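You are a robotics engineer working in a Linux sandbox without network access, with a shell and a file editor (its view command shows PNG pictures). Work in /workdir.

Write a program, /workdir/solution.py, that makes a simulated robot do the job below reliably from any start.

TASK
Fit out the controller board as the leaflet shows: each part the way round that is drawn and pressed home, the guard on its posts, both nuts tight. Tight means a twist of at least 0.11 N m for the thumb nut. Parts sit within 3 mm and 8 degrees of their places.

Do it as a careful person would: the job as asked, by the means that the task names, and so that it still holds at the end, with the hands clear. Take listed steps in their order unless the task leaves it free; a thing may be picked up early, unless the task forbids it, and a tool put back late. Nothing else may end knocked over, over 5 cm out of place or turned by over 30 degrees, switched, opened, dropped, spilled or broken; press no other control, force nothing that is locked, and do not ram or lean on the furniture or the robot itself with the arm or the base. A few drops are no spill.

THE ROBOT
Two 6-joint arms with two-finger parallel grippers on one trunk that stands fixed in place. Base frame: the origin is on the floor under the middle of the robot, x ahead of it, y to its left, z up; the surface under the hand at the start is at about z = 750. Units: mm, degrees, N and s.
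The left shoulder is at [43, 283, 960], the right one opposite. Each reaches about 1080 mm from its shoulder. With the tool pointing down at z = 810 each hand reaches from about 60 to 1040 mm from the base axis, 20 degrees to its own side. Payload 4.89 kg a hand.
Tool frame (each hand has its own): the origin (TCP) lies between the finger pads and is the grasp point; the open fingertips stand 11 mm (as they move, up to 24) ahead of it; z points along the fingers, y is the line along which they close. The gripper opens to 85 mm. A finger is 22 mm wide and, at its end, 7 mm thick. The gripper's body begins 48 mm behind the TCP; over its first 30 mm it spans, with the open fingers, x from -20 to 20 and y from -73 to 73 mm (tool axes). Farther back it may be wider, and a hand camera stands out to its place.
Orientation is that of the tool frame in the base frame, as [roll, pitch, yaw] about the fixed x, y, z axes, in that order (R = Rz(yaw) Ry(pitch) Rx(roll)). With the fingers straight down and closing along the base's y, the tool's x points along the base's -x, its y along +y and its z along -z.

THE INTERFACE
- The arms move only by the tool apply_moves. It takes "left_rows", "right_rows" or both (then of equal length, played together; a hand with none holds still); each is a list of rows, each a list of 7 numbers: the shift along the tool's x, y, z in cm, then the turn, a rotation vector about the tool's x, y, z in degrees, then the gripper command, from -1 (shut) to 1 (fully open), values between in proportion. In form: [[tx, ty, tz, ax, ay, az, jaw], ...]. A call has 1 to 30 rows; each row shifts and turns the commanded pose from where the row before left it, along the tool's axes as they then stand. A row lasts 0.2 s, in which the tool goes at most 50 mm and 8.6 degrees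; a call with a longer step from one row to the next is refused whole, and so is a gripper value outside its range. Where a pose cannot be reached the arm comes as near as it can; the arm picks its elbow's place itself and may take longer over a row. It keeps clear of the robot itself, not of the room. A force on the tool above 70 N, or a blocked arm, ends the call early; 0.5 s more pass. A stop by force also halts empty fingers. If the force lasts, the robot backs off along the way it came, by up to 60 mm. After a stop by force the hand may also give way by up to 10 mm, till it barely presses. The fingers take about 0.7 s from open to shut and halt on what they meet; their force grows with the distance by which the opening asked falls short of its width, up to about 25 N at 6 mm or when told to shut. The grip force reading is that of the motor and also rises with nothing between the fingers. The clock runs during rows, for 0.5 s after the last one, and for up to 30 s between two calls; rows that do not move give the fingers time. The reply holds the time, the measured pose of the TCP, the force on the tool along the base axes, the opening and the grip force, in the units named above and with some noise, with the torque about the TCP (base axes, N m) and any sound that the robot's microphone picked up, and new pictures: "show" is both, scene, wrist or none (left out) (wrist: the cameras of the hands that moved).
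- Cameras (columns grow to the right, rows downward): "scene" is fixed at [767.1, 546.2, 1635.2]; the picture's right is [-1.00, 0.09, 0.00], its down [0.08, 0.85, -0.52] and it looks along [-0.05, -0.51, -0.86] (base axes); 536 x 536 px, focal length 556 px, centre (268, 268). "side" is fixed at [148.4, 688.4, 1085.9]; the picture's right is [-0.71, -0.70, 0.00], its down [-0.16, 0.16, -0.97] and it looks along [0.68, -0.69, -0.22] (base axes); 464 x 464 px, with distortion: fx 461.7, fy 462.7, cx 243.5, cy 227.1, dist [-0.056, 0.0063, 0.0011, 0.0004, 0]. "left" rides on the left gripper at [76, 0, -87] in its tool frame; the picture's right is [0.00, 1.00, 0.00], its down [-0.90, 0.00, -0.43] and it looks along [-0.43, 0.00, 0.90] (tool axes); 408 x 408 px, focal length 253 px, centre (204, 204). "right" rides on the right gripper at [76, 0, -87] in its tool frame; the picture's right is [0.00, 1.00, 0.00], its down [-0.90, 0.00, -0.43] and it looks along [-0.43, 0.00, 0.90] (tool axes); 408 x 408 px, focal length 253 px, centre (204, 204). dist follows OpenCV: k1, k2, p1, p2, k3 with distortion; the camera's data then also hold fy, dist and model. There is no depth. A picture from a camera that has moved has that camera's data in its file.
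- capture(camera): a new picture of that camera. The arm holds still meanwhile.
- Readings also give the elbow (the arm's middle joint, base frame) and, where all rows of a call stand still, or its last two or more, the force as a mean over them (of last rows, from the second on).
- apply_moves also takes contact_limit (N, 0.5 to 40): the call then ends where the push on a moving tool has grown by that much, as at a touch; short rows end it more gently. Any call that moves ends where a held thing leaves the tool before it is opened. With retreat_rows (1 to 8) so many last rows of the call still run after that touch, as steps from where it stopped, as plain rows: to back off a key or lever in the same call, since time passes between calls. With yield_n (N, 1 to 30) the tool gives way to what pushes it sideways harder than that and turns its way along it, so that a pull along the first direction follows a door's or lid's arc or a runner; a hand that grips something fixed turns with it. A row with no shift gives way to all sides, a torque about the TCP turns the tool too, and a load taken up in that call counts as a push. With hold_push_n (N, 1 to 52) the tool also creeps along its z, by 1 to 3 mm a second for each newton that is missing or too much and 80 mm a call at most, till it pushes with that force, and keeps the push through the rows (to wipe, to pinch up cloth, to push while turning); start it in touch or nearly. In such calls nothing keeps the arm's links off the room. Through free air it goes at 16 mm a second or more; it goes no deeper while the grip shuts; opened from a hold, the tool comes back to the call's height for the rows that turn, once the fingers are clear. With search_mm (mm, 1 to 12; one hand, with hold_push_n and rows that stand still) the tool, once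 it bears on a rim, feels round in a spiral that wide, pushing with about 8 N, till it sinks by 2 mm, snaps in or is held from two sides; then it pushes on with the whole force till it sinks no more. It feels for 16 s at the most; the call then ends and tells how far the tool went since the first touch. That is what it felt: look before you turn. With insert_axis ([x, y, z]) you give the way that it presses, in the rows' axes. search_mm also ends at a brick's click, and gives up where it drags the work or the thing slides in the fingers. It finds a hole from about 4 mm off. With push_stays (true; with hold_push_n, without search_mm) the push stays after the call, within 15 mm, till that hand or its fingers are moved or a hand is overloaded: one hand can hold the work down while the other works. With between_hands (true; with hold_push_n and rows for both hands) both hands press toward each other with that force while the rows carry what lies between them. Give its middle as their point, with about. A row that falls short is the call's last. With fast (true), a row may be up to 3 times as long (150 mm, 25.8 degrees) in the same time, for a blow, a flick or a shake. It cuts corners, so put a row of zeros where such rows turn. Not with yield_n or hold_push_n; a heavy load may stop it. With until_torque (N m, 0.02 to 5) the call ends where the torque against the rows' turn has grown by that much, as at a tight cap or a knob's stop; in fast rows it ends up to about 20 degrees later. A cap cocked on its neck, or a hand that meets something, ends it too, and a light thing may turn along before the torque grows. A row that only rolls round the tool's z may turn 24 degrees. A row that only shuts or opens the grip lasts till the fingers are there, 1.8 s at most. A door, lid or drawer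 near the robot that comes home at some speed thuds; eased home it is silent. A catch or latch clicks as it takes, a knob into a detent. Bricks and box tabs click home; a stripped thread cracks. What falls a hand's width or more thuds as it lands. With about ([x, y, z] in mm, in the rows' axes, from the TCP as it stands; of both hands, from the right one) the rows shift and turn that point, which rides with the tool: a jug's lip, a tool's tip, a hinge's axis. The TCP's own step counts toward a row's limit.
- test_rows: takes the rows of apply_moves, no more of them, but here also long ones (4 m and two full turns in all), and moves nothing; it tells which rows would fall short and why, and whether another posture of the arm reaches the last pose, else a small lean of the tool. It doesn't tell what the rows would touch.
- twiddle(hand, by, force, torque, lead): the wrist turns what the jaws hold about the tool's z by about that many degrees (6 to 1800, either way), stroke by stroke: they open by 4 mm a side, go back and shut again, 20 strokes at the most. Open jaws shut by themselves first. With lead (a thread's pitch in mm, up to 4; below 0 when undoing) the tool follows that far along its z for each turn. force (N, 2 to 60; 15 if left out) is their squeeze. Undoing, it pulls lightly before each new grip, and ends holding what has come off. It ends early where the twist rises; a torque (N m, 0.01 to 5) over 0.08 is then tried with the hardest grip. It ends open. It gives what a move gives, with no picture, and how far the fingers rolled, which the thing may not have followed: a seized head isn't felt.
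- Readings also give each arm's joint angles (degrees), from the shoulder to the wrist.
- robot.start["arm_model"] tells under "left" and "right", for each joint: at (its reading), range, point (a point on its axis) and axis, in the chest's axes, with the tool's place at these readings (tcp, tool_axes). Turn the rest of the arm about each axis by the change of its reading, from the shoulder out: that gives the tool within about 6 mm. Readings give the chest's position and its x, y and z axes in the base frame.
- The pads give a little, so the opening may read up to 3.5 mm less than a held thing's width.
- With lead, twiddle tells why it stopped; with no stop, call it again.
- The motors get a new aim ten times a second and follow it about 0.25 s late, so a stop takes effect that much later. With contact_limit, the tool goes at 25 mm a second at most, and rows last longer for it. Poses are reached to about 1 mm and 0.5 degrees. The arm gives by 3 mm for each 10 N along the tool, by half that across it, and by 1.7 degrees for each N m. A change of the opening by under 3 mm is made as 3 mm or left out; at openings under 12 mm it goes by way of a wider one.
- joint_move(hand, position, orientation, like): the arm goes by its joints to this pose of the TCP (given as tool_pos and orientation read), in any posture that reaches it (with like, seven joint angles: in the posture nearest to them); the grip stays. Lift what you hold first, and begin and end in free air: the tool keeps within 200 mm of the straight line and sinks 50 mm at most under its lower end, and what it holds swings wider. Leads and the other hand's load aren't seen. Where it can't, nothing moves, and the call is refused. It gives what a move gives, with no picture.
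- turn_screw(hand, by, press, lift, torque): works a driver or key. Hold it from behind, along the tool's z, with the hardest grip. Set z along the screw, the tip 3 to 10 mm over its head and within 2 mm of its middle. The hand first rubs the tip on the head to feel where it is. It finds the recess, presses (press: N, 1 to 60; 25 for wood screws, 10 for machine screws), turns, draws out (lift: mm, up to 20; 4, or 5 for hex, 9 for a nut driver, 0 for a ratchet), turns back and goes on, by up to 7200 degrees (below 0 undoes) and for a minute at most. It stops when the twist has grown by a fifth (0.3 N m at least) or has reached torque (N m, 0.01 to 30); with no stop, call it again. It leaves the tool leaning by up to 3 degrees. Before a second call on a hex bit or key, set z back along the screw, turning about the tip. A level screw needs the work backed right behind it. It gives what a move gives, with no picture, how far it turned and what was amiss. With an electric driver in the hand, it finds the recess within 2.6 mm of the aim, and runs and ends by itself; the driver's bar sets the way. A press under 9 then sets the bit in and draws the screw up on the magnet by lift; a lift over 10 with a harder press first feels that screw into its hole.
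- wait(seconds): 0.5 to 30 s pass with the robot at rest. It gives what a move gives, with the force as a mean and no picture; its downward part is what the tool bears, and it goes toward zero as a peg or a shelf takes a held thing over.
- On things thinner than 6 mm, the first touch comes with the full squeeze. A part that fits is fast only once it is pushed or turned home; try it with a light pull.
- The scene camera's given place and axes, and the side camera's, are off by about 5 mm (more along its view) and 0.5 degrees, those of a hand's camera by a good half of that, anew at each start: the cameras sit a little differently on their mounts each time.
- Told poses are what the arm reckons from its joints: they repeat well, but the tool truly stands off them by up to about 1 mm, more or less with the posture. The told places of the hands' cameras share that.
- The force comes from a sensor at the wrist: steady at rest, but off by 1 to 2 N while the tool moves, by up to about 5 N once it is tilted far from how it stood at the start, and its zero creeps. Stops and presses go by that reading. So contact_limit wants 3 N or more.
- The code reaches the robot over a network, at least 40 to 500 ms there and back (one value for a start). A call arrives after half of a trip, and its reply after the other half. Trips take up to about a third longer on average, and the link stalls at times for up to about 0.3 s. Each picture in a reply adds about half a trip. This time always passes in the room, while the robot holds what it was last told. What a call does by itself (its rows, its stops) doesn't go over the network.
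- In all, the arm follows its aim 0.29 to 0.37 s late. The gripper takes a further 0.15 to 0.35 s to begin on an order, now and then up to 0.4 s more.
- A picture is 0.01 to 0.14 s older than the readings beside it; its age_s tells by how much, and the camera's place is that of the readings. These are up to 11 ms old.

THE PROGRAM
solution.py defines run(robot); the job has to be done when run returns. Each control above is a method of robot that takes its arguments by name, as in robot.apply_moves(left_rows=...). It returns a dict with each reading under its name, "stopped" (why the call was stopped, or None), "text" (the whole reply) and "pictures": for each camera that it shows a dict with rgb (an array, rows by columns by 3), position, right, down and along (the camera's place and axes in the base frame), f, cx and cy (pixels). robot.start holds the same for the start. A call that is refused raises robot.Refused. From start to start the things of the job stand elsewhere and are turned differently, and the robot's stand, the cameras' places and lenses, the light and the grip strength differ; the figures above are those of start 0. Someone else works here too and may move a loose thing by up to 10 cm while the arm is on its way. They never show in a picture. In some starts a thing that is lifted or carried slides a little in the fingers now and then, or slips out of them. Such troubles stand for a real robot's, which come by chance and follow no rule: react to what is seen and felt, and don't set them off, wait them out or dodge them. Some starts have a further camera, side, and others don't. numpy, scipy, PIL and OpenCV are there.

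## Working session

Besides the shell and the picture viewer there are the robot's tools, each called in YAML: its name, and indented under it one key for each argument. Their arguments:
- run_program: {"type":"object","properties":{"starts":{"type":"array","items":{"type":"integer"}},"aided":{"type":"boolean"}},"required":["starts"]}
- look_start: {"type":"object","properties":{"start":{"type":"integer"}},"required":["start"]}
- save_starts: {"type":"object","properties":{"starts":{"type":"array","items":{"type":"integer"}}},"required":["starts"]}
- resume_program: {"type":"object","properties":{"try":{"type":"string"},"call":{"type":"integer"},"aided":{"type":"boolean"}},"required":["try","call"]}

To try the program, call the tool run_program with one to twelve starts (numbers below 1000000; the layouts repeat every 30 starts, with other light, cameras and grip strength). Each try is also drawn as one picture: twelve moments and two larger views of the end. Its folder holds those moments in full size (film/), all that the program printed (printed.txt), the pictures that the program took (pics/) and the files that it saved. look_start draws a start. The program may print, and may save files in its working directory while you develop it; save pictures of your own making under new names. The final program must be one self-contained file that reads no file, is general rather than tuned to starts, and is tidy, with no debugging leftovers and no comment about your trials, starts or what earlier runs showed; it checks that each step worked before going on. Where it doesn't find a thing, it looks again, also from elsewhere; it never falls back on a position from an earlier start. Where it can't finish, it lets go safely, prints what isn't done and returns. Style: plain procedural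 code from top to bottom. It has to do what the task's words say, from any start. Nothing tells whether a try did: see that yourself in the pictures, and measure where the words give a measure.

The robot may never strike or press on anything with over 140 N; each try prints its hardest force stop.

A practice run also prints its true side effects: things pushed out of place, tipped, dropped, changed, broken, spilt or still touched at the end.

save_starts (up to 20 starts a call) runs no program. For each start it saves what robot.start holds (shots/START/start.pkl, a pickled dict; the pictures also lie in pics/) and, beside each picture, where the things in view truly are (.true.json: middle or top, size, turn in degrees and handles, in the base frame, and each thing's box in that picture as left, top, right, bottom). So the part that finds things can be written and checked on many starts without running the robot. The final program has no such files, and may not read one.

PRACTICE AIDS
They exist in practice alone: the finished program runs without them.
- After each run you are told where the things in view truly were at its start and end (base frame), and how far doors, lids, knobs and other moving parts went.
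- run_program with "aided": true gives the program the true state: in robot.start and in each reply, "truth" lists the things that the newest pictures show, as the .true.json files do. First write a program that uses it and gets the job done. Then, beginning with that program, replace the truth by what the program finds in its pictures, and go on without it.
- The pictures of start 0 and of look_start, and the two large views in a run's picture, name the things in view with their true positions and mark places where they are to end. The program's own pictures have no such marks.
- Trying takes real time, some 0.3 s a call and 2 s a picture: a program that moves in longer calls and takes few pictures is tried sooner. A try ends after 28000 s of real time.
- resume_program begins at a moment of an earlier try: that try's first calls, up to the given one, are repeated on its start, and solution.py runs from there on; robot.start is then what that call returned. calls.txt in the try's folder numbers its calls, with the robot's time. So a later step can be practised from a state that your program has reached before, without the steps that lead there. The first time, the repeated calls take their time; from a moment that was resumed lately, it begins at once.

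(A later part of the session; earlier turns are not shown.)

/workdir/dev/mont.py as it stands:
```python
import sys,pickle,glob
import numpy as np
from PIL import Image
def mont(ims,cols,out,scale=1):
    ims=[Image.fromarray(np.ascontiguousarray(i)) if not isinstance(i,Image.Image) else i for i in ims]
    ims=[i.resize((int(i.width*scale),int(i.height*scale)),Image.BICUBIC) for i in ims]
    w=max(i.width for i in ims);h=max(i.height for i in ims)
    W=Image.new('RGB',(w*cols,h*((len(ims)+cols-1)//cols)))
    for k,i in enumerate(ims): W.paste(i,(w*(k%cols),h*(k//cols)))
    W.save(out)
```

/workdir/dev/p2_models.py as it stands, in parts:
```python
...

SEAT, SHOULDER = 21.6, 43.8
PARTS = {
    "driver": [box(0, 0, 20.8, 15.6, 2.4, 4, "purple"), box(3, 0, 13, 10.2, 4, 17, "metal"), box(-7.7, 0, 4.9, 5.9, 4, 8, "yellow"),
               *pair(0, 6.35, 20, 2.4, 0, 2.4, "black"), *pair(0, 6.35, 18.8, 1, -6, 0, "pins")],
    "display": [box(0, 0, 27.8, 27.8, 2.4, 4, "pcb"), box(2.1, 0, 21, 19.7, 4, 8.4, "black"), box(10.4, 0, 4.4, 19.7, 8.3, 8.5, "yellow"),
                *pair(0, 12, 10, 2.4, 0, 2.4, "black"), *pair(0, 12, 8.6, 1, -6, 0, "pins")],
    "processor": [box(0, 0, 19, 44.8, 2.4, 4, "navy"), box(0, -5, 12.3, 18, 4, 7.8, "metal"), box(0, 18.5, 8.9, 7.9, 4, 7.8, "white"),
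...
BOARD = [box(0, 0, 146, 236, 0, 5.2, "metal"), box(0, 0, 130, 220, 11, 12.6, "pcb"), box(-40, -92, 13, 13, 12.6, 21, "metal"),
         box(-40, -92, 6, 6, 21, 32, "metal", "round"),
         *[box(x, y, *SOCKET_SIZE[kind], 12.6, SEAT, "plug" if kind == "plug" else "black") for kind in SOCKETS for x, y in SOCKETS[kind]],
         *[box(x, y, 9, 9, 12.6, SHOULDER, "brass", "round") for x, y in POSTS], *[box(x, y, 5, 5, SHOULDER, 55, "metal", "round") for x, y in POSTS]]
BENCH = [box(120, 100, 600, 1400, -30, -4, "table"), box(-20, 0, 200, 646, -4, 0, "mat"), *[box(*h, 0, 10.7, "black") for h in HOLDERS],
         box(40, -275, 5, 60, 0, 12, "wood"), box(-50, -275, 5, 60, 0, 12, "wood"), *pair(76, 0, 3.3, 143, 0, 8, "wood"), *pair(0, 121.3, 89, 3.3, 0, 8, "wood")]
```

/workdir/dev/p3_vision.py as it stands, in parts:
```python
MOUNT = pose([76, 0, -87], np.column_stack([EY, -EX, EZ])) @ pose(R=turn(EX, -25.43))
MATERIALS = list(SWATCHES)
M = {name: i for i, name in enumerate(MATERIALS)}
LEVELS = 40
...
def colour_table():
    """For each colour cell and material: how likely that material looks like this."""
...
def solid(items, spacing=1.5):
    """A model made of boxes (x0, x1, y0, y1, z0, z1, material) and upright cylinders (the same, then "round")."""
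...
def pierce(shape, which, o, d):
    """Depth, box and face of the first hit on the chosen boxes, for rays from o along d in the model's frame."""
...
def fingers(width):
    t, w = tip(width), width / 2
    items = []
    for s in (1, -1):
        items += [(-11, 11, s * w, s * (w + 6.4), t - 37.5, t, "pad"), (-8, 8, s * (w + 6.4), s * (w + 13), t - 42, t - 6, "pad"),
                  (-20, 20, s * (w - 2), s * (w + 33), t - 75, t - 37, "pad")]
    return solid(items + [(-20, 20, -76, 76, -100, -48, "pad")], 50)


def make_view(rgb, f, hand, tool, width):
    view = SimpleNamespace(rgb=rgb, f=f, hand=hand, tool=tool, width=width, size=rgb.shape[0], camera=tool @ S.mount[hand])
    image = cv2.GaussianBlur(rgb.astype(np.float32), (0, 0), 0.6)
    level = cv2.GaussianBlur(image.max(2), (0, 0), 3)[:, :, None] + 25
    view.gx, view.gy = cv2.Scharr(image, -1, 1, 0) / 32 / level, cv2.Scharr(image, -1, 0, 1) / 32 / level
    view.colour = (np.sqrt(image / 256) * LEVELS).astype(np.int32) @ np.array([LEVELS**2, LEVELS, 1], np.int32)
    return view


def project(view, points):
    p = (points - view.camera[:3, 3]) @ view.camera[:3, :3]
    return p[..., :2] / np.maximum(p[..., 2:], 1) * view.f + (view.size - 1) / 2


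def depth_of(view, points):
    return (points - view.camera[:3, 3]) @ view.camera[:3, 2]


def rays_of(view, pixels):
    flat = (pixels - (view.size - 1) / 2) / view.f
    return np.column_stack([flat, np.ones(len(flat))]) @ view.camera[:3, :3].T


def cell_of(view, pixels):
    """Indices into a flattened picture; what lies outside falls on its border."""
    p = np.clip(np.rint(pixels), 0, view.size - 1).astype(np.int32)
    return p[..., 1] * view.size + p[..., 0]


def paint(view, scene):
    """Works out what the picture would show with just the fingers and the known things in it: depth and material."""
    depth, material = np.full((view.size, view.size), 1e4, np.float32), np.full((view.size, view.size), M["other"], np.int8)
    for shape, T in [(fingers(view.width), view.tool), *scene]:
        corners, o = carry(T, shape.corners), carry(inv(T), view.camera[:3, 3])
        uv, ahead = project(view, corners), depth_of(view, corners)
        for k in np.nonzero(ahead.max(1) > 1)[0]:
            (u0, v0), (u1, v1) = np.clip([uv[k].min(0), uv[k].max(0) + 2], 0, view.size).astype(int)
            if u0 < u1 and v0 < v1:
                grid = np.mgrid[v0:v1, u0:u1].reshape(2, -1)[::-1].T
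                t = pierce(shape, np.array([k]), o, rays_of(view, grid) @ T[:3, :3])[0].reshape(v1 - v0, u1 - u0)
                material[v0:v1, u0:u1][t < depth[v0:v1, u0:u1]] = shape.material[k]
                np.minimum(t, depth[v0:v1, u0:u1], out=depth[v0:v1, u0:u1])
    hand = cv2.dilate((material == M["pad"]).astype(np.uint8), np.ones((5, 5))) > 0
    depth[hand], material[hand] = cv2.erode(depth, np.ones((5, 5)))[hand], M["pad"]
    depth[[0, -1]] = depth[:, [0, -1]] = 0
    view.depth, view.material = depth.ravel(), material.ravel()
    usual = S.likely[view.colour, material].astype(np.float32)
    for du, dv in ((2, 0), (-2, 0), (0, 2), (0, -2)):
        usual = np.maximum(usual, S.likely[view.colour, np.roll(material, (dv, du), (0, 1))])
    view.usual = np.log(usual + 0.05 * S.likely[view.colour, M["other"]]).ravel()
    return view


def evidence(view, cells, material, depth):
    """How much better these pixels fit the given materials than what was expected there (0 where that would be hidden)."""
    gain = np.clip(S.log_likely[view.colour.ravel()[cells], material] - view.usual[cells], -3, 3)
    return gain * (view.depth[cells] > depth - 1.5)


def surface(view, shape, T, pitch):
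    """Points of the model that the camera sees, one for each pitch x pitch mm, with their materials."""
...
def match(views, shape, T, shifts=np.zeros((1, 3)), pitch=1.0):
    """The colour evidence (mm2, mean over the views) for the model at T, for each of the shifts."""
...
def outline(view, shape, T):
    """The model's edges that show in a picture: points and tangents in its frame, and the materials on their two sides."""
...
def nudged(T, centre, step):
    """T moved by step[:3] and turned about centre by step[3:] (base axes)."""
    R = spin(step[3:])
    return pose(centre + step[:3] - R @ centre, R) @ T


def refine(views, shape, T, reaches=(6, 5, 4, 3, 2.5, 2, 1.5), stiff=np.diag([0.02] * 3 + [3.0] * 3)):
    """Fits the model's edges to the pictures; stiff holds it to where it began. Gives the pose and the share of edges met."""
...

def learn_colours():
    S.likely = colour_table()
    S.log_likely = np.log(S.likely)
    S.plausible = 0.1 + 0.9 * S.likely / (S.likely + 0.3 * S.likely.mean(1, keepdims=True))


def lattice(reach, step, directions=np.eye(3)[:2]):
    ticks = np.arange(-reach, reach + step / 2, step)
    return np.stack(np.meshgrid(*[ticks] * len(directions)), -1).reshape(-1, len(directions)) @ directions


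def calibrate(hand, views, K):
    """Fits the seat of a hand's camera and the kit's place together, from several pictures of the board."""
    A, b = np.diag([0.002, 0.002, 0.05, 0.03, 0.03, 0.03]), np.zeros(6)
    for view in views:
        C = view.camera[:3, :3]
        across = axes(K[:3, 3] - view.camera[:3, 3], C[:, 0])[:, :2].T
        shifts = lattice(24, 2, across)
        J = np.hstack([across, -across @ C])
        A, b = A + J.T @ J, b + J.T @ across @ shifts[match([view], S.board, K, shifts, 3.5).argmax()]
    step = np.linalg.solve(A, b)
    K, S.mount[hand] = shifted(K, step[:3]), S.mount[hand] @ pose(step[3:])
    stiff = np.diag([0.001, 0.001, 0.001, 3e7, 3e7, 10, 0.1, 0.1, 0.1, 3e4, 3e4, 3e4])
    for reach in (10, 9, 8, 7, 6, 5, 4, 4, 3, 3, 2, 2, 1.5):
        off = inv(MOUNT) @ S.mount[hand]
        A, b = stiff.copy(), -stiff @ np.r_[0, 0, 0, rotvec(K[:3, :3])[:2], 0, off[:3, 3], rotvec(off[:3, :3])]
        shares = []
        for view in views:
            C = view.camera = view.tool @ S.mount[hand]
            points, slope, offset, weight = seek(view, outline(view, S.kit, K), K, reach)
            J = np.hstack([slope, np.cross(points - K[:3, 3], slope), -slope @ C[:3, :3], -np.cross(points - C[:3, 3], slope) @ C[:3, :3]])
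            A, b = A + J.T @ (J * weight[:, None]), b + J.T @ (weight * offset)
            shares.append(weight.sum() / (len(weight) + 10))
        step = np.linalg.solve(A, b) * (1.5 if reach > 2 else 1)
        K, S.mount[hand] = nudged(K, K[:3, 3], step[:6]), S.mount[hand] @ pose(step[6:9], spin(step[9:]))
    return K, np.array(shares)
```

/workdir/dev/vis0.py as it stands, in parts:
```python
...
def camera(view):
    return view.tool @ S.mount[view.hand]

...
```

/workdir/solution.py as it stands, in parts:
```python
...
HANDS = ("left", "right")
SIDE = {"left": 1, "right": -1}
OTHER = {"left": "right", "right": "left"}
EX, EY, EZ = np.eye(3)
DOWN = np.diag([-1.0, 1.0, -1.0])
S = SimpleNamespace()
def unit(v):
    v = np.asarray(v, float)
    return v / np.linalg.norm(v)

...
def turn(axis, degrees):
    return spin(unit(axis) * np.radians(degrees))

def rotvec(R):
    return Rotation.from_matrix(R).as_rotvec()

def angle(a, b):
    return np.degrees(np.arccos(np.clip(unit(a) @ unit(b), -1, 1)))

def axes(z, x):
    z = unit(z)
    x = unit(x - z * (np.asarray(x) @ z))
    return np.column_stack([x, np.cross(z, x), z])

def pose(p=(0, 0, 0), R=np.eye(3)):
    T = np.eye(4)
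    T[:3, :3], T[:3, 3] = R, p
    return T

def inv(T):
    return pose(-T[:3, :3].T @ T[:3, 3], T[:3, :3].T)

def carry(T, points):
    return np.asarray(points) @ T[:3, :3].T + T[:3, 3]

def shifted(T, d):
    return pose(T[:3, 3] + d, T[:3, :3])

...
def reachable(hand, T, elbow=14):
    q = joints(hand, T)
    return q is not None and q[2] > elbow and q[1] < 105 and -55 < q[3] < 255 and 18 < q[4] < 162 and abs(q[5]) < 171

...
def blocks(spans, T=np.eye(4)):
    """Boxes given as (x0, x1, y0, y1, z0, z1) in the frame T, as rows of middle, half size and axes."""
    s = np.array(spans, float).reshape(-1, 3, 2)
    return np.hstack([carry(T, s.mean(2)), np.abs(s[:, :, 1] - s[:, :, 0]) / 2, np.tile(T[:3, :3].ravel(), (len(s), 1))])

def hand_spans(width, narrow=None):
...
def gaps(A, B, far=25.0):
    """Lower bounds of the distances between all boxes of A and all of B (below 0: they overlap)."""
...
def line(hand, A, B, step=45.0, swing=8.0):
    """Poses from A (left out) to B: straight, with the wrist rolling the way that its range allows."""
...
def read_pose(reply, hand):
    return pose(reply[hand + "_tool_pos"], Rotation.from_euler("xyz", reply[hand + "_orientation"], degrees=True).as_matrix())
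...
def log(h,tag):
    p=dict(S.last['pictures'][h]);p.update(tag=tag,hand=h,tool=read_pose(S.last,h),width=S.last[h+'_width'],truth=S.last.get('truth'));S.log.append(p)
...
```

View /workdir/pics/a.png

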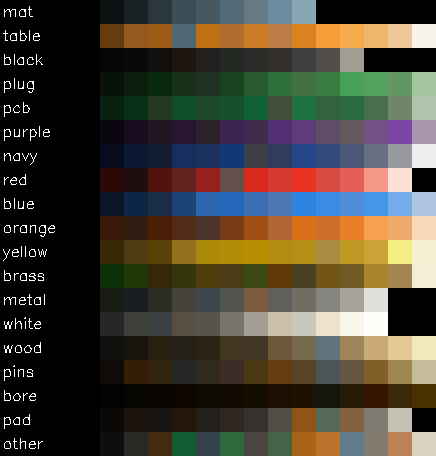

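```bash
cd /workdir; export OMP_NUM_THREADS=1; cat > dev/swatch.py <<'E'
SWATCHES = {
    "mat": "06080a 0c1112 192125 2b373d 3b4e59 47585f 526b79 657a83 6c8d9f 89a6b5 a5c0d2",
    "table": "3c2208 663b0d 804b14 9d5b18 be7017 b16c2d cb7c27 bc7c45 da8322 f59e37 f6aa4c efb56c f0c79a f8f4ec",
    "black": "050505 070a06 100f0e 1c1510 21201f 242a23 2c2c2b 33302c 403f3f 514e4b 666466 a39c92",
    "plug": "07130a 091e0c 09290d 183219 203323 194220 28592f 2f7039 417143 3a7b42 46a056 53a15d 629662 62d078 a3c6a0",
    "pcb": "09210f 072f16 243924 104e29 1f472a 18502c 106234 424f3d 1f723f 33623e 2a6b3e 496e4c 189450 6f866a b0c3ab",
    "purple": "0b070f 180d1e 1f1523 281630 2a2329 3d2453 422c4e 522e73 5f3b79 5f4c69 64585f 715186 7b45a4 aa97ae",
    "navy": "060c1b 0b1935 141c32 162f61 1c315c 113774 3d3e47 2f3c5d 254688 334a7e 4c5676 696f83 989a9e eeecec",
    "red": "2b0907 200d0f 53110d 612320 94211b d7291c d53a30 e93425 d74a40 e65f57 f59889 fde0d4",
    "blue": "0a1528 0d2646 1a2c46 1b4375 2c66b0 2567b9 3c6fb4 4e78b5 2e83e0 3a8be3 4e8ed8 4696e8 75aceb afc6e3",
    "orange": "371a09 321d12 491e05 512c17 4a332a 783b16 a04e16 b06535 db6f17 cd6e2c e97f26 f8a04e efa96a f8dab9",
    "yellow": "372906 4f3b14 594107 92701e ae8a0a b79002 b48e17 ab8b42 bf9823 cba236 e8c020 f5ee83 f7f0d1",
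    "brass": "1c1a06 203708 342808 333609 503c0d 4a3c14 3c4816 603a09 494122 735417 715924 ac842e a28550 d8c050 f3efd7",
    "metal": "171b14 191e21 2c2c25 45423b 3d464b 52554d 7d5b3f 605f5c 726d60 85847f a8a397 e2e0da fcfcfc",
    "white": "413f39 584e41 57544e 787469 a39f97 cabfab c9c8bf efe2cc e4e4dc f8f6e9 fefefb",
    "wood": "10110f 17150d 28200e 242017 44351e 3f3625 6c5839 756950 9e855a caaa75 e3ca95 f1e8be",
    "pins": "0e0b08 341f06 322611 252826 302a1c 3e2c28 4a3813 653c0e 584526 4d5458 655743 816028 9d864f c5bc9c",
    "bore": "040200 090500 0e0a01 1e0d01 1b1201 15150b 261b04 361400 3b2807 4b3001 803c10 2b373d",
    "pad": "0a0907 1a130d 161513 25160a 23201c 32271f 35322e 524e47 807c72 c5c0b2",
    "other": "0e0f0d 2a2926 432a10 135c31 34424c 2c693b 4b4640 446447 a96319 bb722b 607b8a 807b6e bb8353 dad2bf",
}
E
python - <<'E'
s=open('dev/p3_vision.py').read()
s=s.replace('MOUNT = pose([76, 0, -87], np.column_stack([EY, -EX, EZ])) @ pose(R=turn(EX, -25.43))\n','')
i=s.index('def make_view');j=s.index('def project')
s=s[:i]+'''def make_view(picture, camera):
    rgb = np.asarray(picture["rgb"])
    view = SimpleNamespace(rgb=rgb, f=picture["f"], size=rgb.shape[0], camera=camera)
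    image = cv2.GaussianBlur(rgb.astype(np.float32), (0, 0), 0.6)
    level = cv2.GaussianBlur(image.max(2), (0, 0), 3)[:, :, None] + 25
    view.gx, view.gy = cv2.Scharr(image, -1, 1, 0) / 32 / level, cv2.Scharr(image, -1, 0, 1) / 32 / level
    view.colour = ((np.sqrt(image / 256) * LEVELS).astype(np.int32) @ np.array([LEVELS**2, LEVELS, 1], np.int32)).ravel()
    view.depth, view.material = np.full(view.size**2, 1e4, np.float32), np.full(view.size**2, M["other"], np.int8)
    return view


'''+s[j:]
i=s.index('def paint');j=s.index('def evidence')
s=s[:i]+'''def paint(view, scene):
    """A copy of the view that also expects these things (model and pose) in its picture."""
    view = SimpleNamespace(**vars(view))
    depth, material = view.depth.reshape(view.size, -1).copy(), view.material.reshape(view.size, -1).copy()
    for shape, T in scene:
        corners, o = carry(T, shape.corners), carry(inv(T), view.camera[:3, 3])
        uv, ahead = project(view, corners), depth_of(view, corners)
        for k in np.nonzero(ahead.max(1) > 1)[0]:
            (u0, v0), (u1, v1) = np.clip([uv[k].min(0), uv[k].max(0) + 2], 0, view.size).astype(int)
            if u0 < u1 and v0 < v1:
                grid = np.mgrid[v0:v1, u0:u1].reshape(2, -1)[::-1].T
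                t = pierce(shape, np.array([k]), o, rays_of(view, grid) @ T[:3, :3])[0].reshape(v1 - v0, u1 - u0)
                material[v0:v1, u0:u1][t < depth[v0:v1, u0:u1]] = shape.material[k]
                np.minimum(t, depth[v0:v1, u0:u1], out=depth[v0:v1, u0:u1])
    depth[[0, -1]] = depth[:, [0, -1]] = 0
    view.depth, view.material = depth.ravel(), material.ravel()
    row, likely = view.colour * len(MATERIALS), S.likely.ravel()
    usual = np.max([likely[row + np.roll(view.material, d)] for d in (0, 2, -2, 2 * view.size, -2 * view.size)], 0)
    view.usual = np.log(usual + 0.05 * likely[row + M["other"]])
    return view


'''+s[j:]
s=s.replace('view.colour.ravel()','view.colour')
s=s.replace('''    items = []
    for s in (1, -1):
        items += [(-11, 11, s * w, s * (w + 6.4), t - 37.5, t, "pad"), (-8, 8, s * (w + 6.4), s * (w + 13), t - 42, t - 6, "pad"),
                  (-20, 20, s * (w - 2), s * (w + 33), t - 75, t - 37, "pad")]
''','''    items = []
    for s in (1, -1):
        items += [(-11.7, 11.7, s * (w - 0.6), s * (w + 7.5), t - 38, t + 0.6, "pad"), (-9, 9, s * (w + 6), s * (w + 14), t - 42, t - 5, "pad"),
                  (-20, 20, s * (w - 2), s * (w + 33), t - 75, t - 37, "pad")]
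''')
s=s.replace('inv(MOUNT) @ S.mount[hand]','inv(S.told_mount) @ S.mount[hand]')
i=s.index('def learn_colours');j=s.index('def lattice')
s=s[:i]+s[j:]
s+='''

def find_kit(view):
    """The kit's rough pose from an overview: where the green board lies on its mat. None if it does not show."""
    x, y = np.mgrid[300:1200:4, -600:700:4]
    cells = cell_of(view, project(view, np.stack([x, y, 0 * x + MAT_HEIGHT + 6], -1)))
    best = (60, None)
    for yaw in range(-45, 46, 3):
        local = np.moveaxis(np.mgrid[-360:361:4, -360:361:4], 0, -1) @ turn(EZ, yaw)[:2, :2]
        board = (np.abs(local) < (65, 110)).all(2)
        mat = (np.abs(local + (20, 0)) < (100, 323)).all(2) & ~board
        score = sum(cv2.filter2D(np.maximum(evidence(view, cells, M[name], 2), -1).astype(np.float32), -1, mask * np.float32(worth),
                                 borderType=cv2.BORDER_CONSTANT) for name, mask, worth in (("pcb", board, 0.1), ("mat", mat, 0.04)))
        i = score.argmax()
        if score.flat[i] > best[0]:
            best = (score.flat[i], pose([x.flat[i], y.flat[i], MAT_HEIGHT], turn(EZ, yaw)))
    return best[1]


def shows(view, points):
    """Whether these places are in the picture and clear of the fingers."""
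    cells = cell_of(view, project(view, points))
    return (view.depth[cells] > 0) & (view.material[cells] != M["pad"])


def resting_turns(kind):
    """The ways that a part can lie on a flat surface."""
    ups = [EZ, -EZ, EX, EY] + [-EX, -EY] * (kind not in SYMMETRIC)
    if kind == "driver":
        ups = [EZ, -EZ, (-1, 0, 0.1), (1, 0, -0.58), (0, 1, -0.23), (0, -1, -0.23)]
    if kind in ROUND:
        return [axes(EZ, EX), axes(-EZ, EX)] + [turn(EZ, yaw) @ turn(EY, tilt) for tilt in (30, 90) for yaw in range(0, 360, 30)]
    if kind == "guard":
        return [turn(EZ, yaw) for yaw in range(0, 180, 6)]
    return [turn(EZ, yaw) @ axes(up, (0.6, 0.7, 0.5)).T for up in ups for yaw in range(0, 360, 20)]


def climb(views, shape, T):
    """Turns and shifts the model by ever smaller steps for as long as its colours fit better."""
    best = -np.inf
    for swing, step in ((14, 2.0), (7, 1.0)):
        shifts = lattice(step, step, np.eye(3))
        for _ in range(4):
            tries = [nudged(T, carry(T, shape.middle), np.r_[0, 0, 0, axis * np.radians(swing)]) for axis in (0 * EX, EX, -EX, EY, -EY, EZ, -EZ)]
            scores = np.array([match(views, shape, U, shifts, shape.radius / 10) for U in tries])
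            i, j = np.unravel_index(scores.argmax(), scores.shape)
            if scores[i, j] <= best:
                break
            best, T = scores[i, j], shifted(tries[i], shifts[j])
        best = -np.inf
    return T


def rate(views, kind, T, share):
    """A fit: colours and edges together, about 1 for a part that is really there."""
    return SimpleNamespace(kind=kind, T=T, share=share, score=0.5 * match(views, S.shape[kind], T)[0] / USUAL_EVIDENCE[kind] + 0.5 * share / 0.4)


def search(views, kind, place, reach=9, guesses=()):
    """The best fit of a part that lies about at this place."""
    shape = S.shape[kind]
    shifts = np.vstack([lattice(reach, 3) + z * EZ for z in (-3, 1, 5)])
    tries = []
    for R in resting_turns(kind):
        T = pose([*(place - R @ shape.middle)[:2], S.K[2, 3] - (shape.hull @ R[2]).min()], R)
        scores = match(views[:3], shape, T, shifts, shape.radius / 8)
        tries.append((scores.max(), shifted(T, shifts[scores.argmax()])))
    chosen = []
    for _, T in sorted(tries, key=lambda entry: -entry[0]):
        if len(chosen) < 5 and all(apart(kind, T, U) > 35 for U in chosen):
            chosen.append(T)
    starts = [*guesses, *[climb(views[:3], shape, T) for T in chosen]]
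    fits = [rate(views, kind, *refine(views, shape, T)) for T in starts]
    best = max(fits, key=lambda fit: fit.score)
    flips = [nudged(best.T, carry(best.T, shape.middle), np.r_[0, 0, 0, best.T[:3, 2] * np.pi])] * (kind not in SYMMETRIC + ROUND)
    return max(fits + [rate(views, kind, *refine(views, shape, T)) for T in flips], key=lambda fit: fit.score)


def apart(kind, T, U):
    """The angle between two poses of a part, leaving out turns that make no difference to it."""
    if kind in ROUND:
        return angle(T[:3, 2], U[:3, 2])
    return min(np.degrees(np.linalg.norm(rotvec(T[:3, :3].T @ U[:3, :3] @ turn(EZ, a)))) for a in (0, 180)[:1 + (kind in SYMMETRIC)])


def nearest_views(views, place):
    seen = [view for view in views if shows(view, place + lattice(8, 8)).mean() > 0.7]
    return sorted(seen, key=lambda view: np.linalg.norm(view.camera[:3, 3] - place))[:4]


def likely_places(views, kind, count):
    """Places where the colours of this kind of part gather and nothing known explains them."""
    x, y = np.mgrid[AREA[0]:AREA[1]:2, AREA[2]:AREA[3]:2]
    ground = carry(S.K, np.stack([x, y, 0 * x + (16 if kind == "guard" else 8)], -1))
    mixed = np.log(S.likely[:, np.unique(S.shape[kind].material)].mean(1))
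    total, count_seen = np.zeros(x.shape, np.float32), np.full(x.shape, 0.3, np.float32)
    for view in views:
        cells, seen = cell_of(view, project(view, ground)), shows(view, ground)
        total += seen * np.clip(mixed[view.colour[cells]] - view.usual[cells], -1, 3)
        count_seen += seen
    heat = cv2.GaussianBlur(total / count_seen, (0, 0), S.shape[kind].radius / 6)
    places = []
    while len(places) < count and heat.max() > -0.3:
        i = heat.argmax()
        places.append(ground.reshape(-1, 3)[i])
        heat[np.hypot(x - x.flat[i], y - y.flat[i]) < S.shape[kind].radius * 1.1] = -9
    return places


def detect(views, wanted):
    """Finds the wanted parts (a list of kinds) in these views, the surest first."""
    wanted, found = list(wanted), []
    for bar in (0.7, 0.5, 0.35):
        fits = []
        for kind in dict.fromkeys(wanted):
            for place in likely_places(views, kind, wanted.count(kind) + (bar < 0.7) * 2):
                near = nearest_views(views, place)
                if near:
                    fits.append(search(near, kind, place, 15 if kind == "guard" else 9))
        fresh = []
        for fit in sorted(fits, key=lambda fit: -fit.score):
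            if fit.score > bar and fit.kind in wanted and not any(overlap(fit, other) for other in found + fresh):
                wanted.remove(fit.kind)
                fresh.append(fit)
        found += fresh
        if not wanted:
            break
        views = [paint(view, [(S.shape[fit.kind], fit.T) for fit in fresh]) for view in views]
    return found


def boxes_of(part):
    return blocks(S.shape[part.kind].spans, part.T)


def middle_of(part):
    return carry(part.T, S.shape[part.kind].middle)


def overlap(a, b):
    return gaps(boxes_of(a), boxes_of(b)).min() < (-6 if a.kind in ROUND or b.kind in ROUND else -2.5)


def prepare():
    S.likely = colour_table()
    S.log_likely = np.log(S.likely)
    S.plausible = 0.1 + 0.9 * S.likely / (S.likely + 0.3 * S.likely.mean(1, keepdims=True))
    S.shape = {kind: solid(items) for kind, items in PARTS.items()}
    S.board, S.bench, S.kit = solid(BOARD, 2), solid(BENCH, 4), solid(BENCH + BOARD, 3)
'''
open('dev/p3_vision.py','w').write(s)
s=open('dev/p2_models.py').read()
s=s.replace('SEAT, SHOULDER = 21.6, 43.8','MAT_HEIGHT, SEAT, SHOULDER = 754, 21.6, 43.8\nAREA = (-190, 125, -390, 410)\nSYMMETRIC, ROUND = ("plug", "red fuse", "blue fuse", "guard"), ("knob", "nut")')
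s+='''USUAL_EVIDENCE = {"driver": 700, "display": 1100, "processor": 900, "plug": 1100, "red fuse": 700, "blue fuse": 600, "relay": 1400, "knob": 800,
                  "nut": 700, "guard": 10000}
ORDER = ["driver"] * 3 + ["display", "processor"] + ["plug"] * 3 + ["red fuse", "blue fuse", "relay", "relay", "knob", "guard", "nut", "nut"]
'''
open('dev/p2_models.py','w').write(s)
E
cat > dev/p4_motion.py <<'E'
class Setback(Exception):
    """A step did not work out."""


def tool(hand):
    return read_pose(S.last, hand)


def opening(hand):
    return S.last[hand + "_width"]


def move(hand, path=(), jaw=None, still=2, **options):
    """Takes a hand through these poses and lets it settle. Gives the reason of a stop, if there was one."""
    if jaw is not None:
        S.jaw[hand] = float(np.clip(jaw, 0, 85))
    T, rows = tool(hand), []
    for U in path:
        step, T = inv(T) @ U, U
        rows.append([*step[:3, 3] / 10, *np.degrees(rotvec(step[:3, :3]))])
    rows = [[*map(float, row), S.jaw[hand] / 42.5 - 1] for row in rows + [[0] * 6] * still]
    show = options.pop("show", None)
    for i in range(0, len(rows), 30):
        if show and i + 30 >= len(rows):
            options["show"] = show
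        S.last = S.robot.apply_moves(**{hand + "_rows": rows[i:i + 30]}, **options)
        if S.last["stopped"]:
            break
    return S.last["stopped"]


def hand_boxes(hand, T, width=None):
    """The hand at T with what it holds, as boxes."""
    own = blocks(hand_spans(max(opening(hand), S.jaw[hand]) if width is None else width), T)
    part = S.held[hand]
    return own if part is None else np.vstack([own, blocks(S.shape[part.kind].spans, T @ part.in_hand)])


def room(leave_out=None):
    """All that stands on the table, as boxes: the kit, the leaflet, the things behind it and the parts."""
    leaflet = blocks([(0, 200, -280, 170, -10, 330)], S.K @ pose([85, 0, 0], turn(EY, 19)))
    boxes = [blocks(S.kit.spans, S.K), leaflet, blocks([(125, 400, -700, 700, -4, 60)], S.K)]
    return np.vstack(boxes + [boxes_of(part) for part in S.parts if part is not leave_out and part not in S.held.values()])


def clearance(hand, path, obstacles):
    """How near the hand comes to the obstacles along these poses (below 0 also where the arm cannot reach)."""
    if not all(reachable(hand, T, 8) for T in path):
        return -99
    return gaps(np.vstack([hand_boxes(hand, T) for T in path]), obstacles).min()


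def route(hand, A, B, obstacles):
    """A free way from A to B: straight if it can be, else up, across and down. None if there is none."""
    tight = [min(6, clearance(hand, [T], obstacles) - 1) for T in (A, B)]
    for height in (None, 70, 100, 140, 190):
        for lean in (0, 1, 2)[:1 if height is None else 3]:
            rises = [0 if height is None else max(0, S.K[2, 3] + height - T[2, 3]) for T in (A, B)]
            a, b = [shifted(T, rise * (EZ, EZ - 0.6 * EX, -T[:3, 2])[lean]) for T, rise in zip((A, B), rises)]
            legs = [(A, a, tight[0]), (a, b, min(tight) if height is None else 12), (b, B, tight[1])]
            legs = [leg for leg in legs if not np.allclose(leg[0], leg[1])]
            if all(clearance(hand, line(hand, T, U, 10, 5), obstacles) > margin > -3 for T, U, margin in legs):
                return [V for T, U, margin in legs for V in line(hand, T, U, 45 if margin > 6 else 25) + [U]]
    return None


def travel(hand, goal, **options):
    """Brings a hand to the goal through free air."""
    obstacles = np.vstack([room(), hand_boxes(OTHER[hand], tool(OTHER[hand]))])
    path = route(hand, tool(hand), goal, obstacles)
    for via in (pose([S.K[0, 3] - 150, S.K[1, 3] + SIDE[hand] * 150, 930], DOWN), rest_pose(hand)):
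        if path is None:
            legs = route(hand, tool(hand), via, obstacles), route(hand, via, goal, obstacles)
            path = None if None in legs else legs[0] + legs[1]
    if path is None:
        raise Setback(f"no free way for the {hand} hand")
    if move(hand, path, **options):
        raise Setback(f"the {hand} hand was stopped: {S.last['stopped']}")
    if np.linalg.norm(tool(hand)[:3, 3] - goal[:3, 3]) > 6:
        raise Setback(f"the {hand} hand fell short")


def rest_pose(hand):
    return pose([S.K[0, 3] - 190, SIDE[hand] * 400 + S.K[1, 3] / 2, 950], DOWN)


def rest(hand):
    if np.linalg.norm(tool(hand)[:3, 3] - rest_pose(hand)[:3, 3]) > 10:
        travel(hand, rest_pose(hand))


def snap(hand):
    """The hand camera's present view, with the fingers and the other hand masked."""
    if hand not in S.last["pictures"]:
        S.last = {**S.last, **S.robot.capture(camera=hand)}
    view = make_view(S.last["pictures"][hand], tool(hand) @ S.mount[hand])
    view.tool = tool(hand)
    return paint(view, [(fingers(opening(h)), tool(h)) for h in HANDS])


def look(hand, goal, pivot):
    """A view from the goal pose, leaned back about the pivot and raised as far as reach and room demand. None if there is none."""
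    obstacles = np.vstack([room(), hand_boxes(OTHER[hand], tool(OTHER[hand]))])
    across = np.cross(pivot - (60, SIDE[hand] * 420, 0), EZ)
    for rise, lean in sorted(((r, a) for r in range(0, 61, 12) for a in range(0, 41, 5)), key=sum):
        T = shifted(nudged(goal, pivot, np.r_[0, 0, 0, unit(across) * np.radians(lean)]), rise * EZ)
        if reachable(hand, T, 22) and clearance(hand, [T], obstacles) > 10:
            travel(hand, T, show="wrist")
            return snap(hand)
    return None


def camera_over(hand, place, yaw, offset):
    """The upright tool pose, turned by yaw on the kit, that puts the camera at this offset from a place."""
    R = S.K[:3, :3] @ turn(EZ, yaw)
    return pose(place + R @ offset - R @ DOWN @ S.mount[hand][:3, 3], R @ DOWN)


def with_kit(view, parts=()):
    return paint(view, [(S.kit, S.K)] + [(S.shape[part.kind], part.T) for part in parts])
E
cat > dev/p5_find.py <<'E'
def camera_pose(picture):
    return pose(picture["position"], np.column_stack([picture[name] for name in ("right", "down", "along")]))


def locate_kit():
    """Finds the kit in the overview, or from above with a hand's camera."""
    picture = S.last["pictures"]["scene"]
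    S.K = find_kit(paint(make_view(picture, camera_pose(picture)), []))
    for hand in HANDS:
        if S.K is None:
            move(hand, line(hand, tool(hand), pose([680, SIDE[hand] * 120, 1100], DOWN)), show="wrist")
            S.K = find_kit(snap(hand))
            move(hand, line(hand, tool(hand), pose([550, SIDE[hand] * 400, 1050], DOWN)))
    if S.K is None:
        raise Setback("the board was not found")


def calibrate_hand(hand):
    """Looks at the board from all round, to learn how this hand's camera sits and just where the kit is."""
    for attempt in range(3):
        views = []
        for yaw, x, y, tilt in ((0, -30, 0, 0), (75, 0, 20, 0), (140, 0, 40, 0), (20, 0, 0, 25), (-75, 0, -20, 0), (-140, 0, -40, 0)):
            place = carry(S.K, [x, y, 0])
            views.append(look(hand, pose(place + (95 + 25 * attempt) * EZ, S.K[:3, :3] @ turn(EZ, yaw) @ turn(EY, -tilt) @ DOWN), place))
        S.K, shares = calibrate(hand, [view for view in views if view], S.K)
        if np.median(shares) > 0.15:
            return
        S.mount[hand] = S.told_mount
    raise Setback(f"the {hand} camera does not make out the board")


def survey(rows=range(-360, 401, 76), height=200):
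    """Flies over the kit and finds all parts that are not yet fitted."""
    views = []
    for hand in HANDS:
        places = [carry(S.K, [-35, y, 0]) for y in rows]
        places = [place for place in places if (place[1] > 20) == (hand == "left")]
        if places:
            rest(OTHER[hand])
            move(hand, jaw=85)
        for place in places[::SIDE[hand]]:
            views.append(look(hand, camera_over(hand, place, -90 * SIDE[hand], [-30, 0, height]), place))
    S.parts = [part for part in S.parts if part.fitted]
    wanted = list(ORDER)
    for part in S.parts:
        wanted.remove(part.kind)
    for part in detect([with_kit(view, S.parts) for view in views if view], wanted):
        part.fitted = False
        S.parts.append(part)


def start(robot):
    S.robot, S.last, S.parts = robot, robot.start, []
    S.jaw, S.held = dict.fromkeys(HANDS, 85.0), dict.fromkeys(HANDS)
    S.told_mount = inv(tool("left")) @ camera_pose(S.last["pictures"]["left"])
    S.mount = dict.fromkeys(HANDS, S.told_mount)
    prepare()
E
cat > dev/hooks.py <<'E'
import os, traceback
_LOG = open('log.txt', 'a'); _N = [0]
np.set_printoptions(precision=2, suppress=True, linewidth=200)
def note(*a):
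    print('%7.1f' % S.last.get('time', 0), *a, file=_LOG, flush=True)
_snap = snap
def snap(hand):
    v = _snap(hand); _N[0] += 1; v.n = _N[0]
    ok, png = cv2.imencode('.png', v.rgb)
    with open('views.pkl', 'ab') as f:
        pickle.dump(dict(n=v.n, png=png, f=v.f, hand=hand, tools={h: tool(h) for h in HANDS}, widths={h: opening(h) for h in HANDS}, mount=S.mount[hand], K=getattr(S, 'K', None), time=S.last['time'], tag=getattr(S, 'tag', '')), f)
    return v
def save_state(name='state'):
    pickle.dump({k: getattr(S, k) for k in ('K', 'mount', 'told_mount', 'parts', 'held', 'jaw')}, open(name + '.pkl', 'wb'))
E
cat > dev/r_survey.py <<'E'
def run(robot):
    try:
        start(robot); t0=time.time(); c0=time.process_time()
        pickle.dump(robot.start.get('truth'),open('truth.pkl','wb'))
        locate_kit(); note('kit',S.K[:3,3],np.degrees(rotvec(S.K[:3,:3])))
        S.tag='cal'
        for hand in HANDS[::-1]:
            rest(OTHER[hand]); calibrate_hand(hand); note(hand,S.K[:3,3],np.degrees(rotvec(S.K[:3,:3])),(inv(S.told_mount)@S.mount[hand])[:3,3],time.time()-t0,time.process_time()-c0)
        S.tag='survey'; survey(); note('surveyed',time.time()-t0,time.process_time()-c0)
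        for p in S.parts: note(p.kind,middle_of(p),round(p.score,2),round(p.share,2))
        save_state()
    except Exception: note(traceback.format_exc()); print(traceback.format_exc()[-300:])
E
cat > dev/build.sh <<'E'
cd /workdir/dev; for f in geo swatch p2_models p3_vision p4_motion p5_find p6_plan p7_job "$@"; do [ -f $f.py ] && { cat $f.py; echo; echo; }; done > ../solution.py
E
cat > dev/lib.py <<'E'
import os,sys,json,glob
for _f in ('geo','swatch','p2_models','p3_vision','p4_motion','p5_find','p6_plan','p7_job'):
    if os.path.exists(f'dev/{_f}.py'): exec(compile(open(f'dev/{_f}.py').read(),f'dev/{_f}.py','exec'))
sys.path.insert(0,'dev')
from mont import *
np.set_printoptions(precision=2,suppress=True,linewidth=200)
prepare()
NAME={'driver module':'driver','display module':'display','processor module':'processor','terminal plug':'plug','speed knob':'knob','thumb nut':'nut','driver guard':'guard','relay':'relay','red fuse':'red fuse','blue fuse':'blue fuse'}
def note(*a): pass
def records(run):
    out=[]
    with open(f'runs/{run}/views.pkl','rb') as f:
        while True:
            try: out.append(pickle.load(f))
            except EOFError: return out
def view_of(r,mount=None):
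    v=make_view(dict(rgb=cv2.imdecode(r['png'],-1),f=r['f']),r['tools'][r['hand']]@(r['mount'] if mount is None else mount));v.tool=r['tools'][r['hand']];v.n=r['n']
    return paint(v,[(fingers(r['widths'][h]),r['tools'][h]) for h in HANDS])
def load_state(run,name='state'): vars(S).update(pickle.load(open(f'runs/{run}/{name}.pkl','rb')))
def crop(v,c,half=24,out=240,gam=.75,fits=()):
    d=depth_of(v,np.array(c,float));uv=project(v,np.array(c,float));r=half*v.f/d
    A=np.array([[2*r/out,0,uv[0]-r],[0,2*r/out,uv[1]-r]])
    im=cv2.warpAffine(v.rgb,A,(out,out),flags=cv2.INTER_CUBIC|cv2.WARP_INVERSE_MAP)
    im=(255*(im/255.)**gam).astype('u1')
    for shape,T in fits:
        e=outline(v,shape,T)
        for u,w in (project(v,carry(T,e.points))-A[:,2])/A[0,0]: cv2.circle(im,(int(round(u)),int(round(w))),1,(255,0,255),-1)
    return im
E
python - <<'E'
exec(open('dev/lib.py').read())
for s in range(30):
    st=pickle.load(open(f'shots/{s}/start.pkl','rb'));p=st['pictures']['scene'];t0=time.time()
    K=find_kit(paint(make_view(p,camera_pose(p)),[]))
    g=[t for t in json.load(open(f'shots/{s}/pics/000_scene.true.json'))['things'] if 'guard' in t['name']][0]['centre']
    print(s,None if K is None else (K[:2,3]-g[:2]-[5,275],round(np.degrees(rotvec(K[:3,:3]))[2])),p['rgb'].shape[:2],p['cx'],'dist' in p,end=' | ')
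print(time.time()-t0)
E
```

```text
0 (array([  8., -12.]), 0) (536, 536) 268.0 False | 1 (array([ 4., -2.]), 0) (536, 536) 268.0 False | 2 (array([6., 2.]), 0) (536, 536) 268.0 False | 3 (array([-10.,  -6.]), 0) (536, 536) 268.0 False | 4 (array([ 4., 12.]), 0) (536, 536) 268.0 False | 5 (array([-2., -2.]), 0) (536, 536) 268.0 False | 6 (array([ -4., -22.]), 0) (536, 536) 268.0 False | 7 (array([-6., -6.]), 0) (536, 536) 268.0 False | 8 (array([-6., 12.]), 0) (536, 536) 268.0 False | 9 (array([-2.,  6.]), 0) (536, 536) 268.0 False | 10 (array([  0., -10.]), 0) (536, 536) 268.0 False | 11 (array([ 0., -6.]), 0) (536, 536) 268.0 False | 12 (array([ 0., -6.]), 0) (536, 536) 268.0 False | 13 (array([-2., -2.]), 0) (536, 536) 268.0 False | 14 (array([-2.,  0.]), 0) (536, 536) 268.0 False | 15 (array([10.,  6.]), 0) (536, 536) 268.0 False | 16 (array([ 2., -6.]), 0) (536, 536) 268.0 False | 17 (array([4., 0.]), 0) (536, 536) 268.0 False | 18 (array([8., 6.]), 0) (536, 536) 268.0 False | 19 (array([4., 4.]), 0) (536, 536) 268.0 False | 20 (array([  0., -12.]), 0) (536, 536) 268.0 False | 21 (array([10.,  6.]), 0) (536, 536) 268.0 False | 22 (array([-10.,  14.]), 0) (536, 536) 268.0 False | 23 (array([6., 8.]), 0) (536, 536) 268.0 False | 24 (array([4., 8.]), 0) (536, 536) 268.0 False | 25 (array([10., -2.]), 0) (536, 536) 268.0 False | 26 (array([6., 2.]), 0) (536, 536) 268.0 False | 27 (array([-6.,  2.]), 0) (536, 536) 268.0 False | 28 (array([12., -2.]), 0) (536, 536) 268.0 False | 29 (array([-10.,  -4.]), 0) (536, 536) 268.0 False | 0.6667060852050781
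```

```bash
cd /workdir; sed -i 's/shifts = lattice(24, 2, across)/shifts = lattice(36, 3, across)/' dev/p3_vision.py; bash dev/build.sh hooks r_survey; python -c "import solution"
```

```text
(no output)
```

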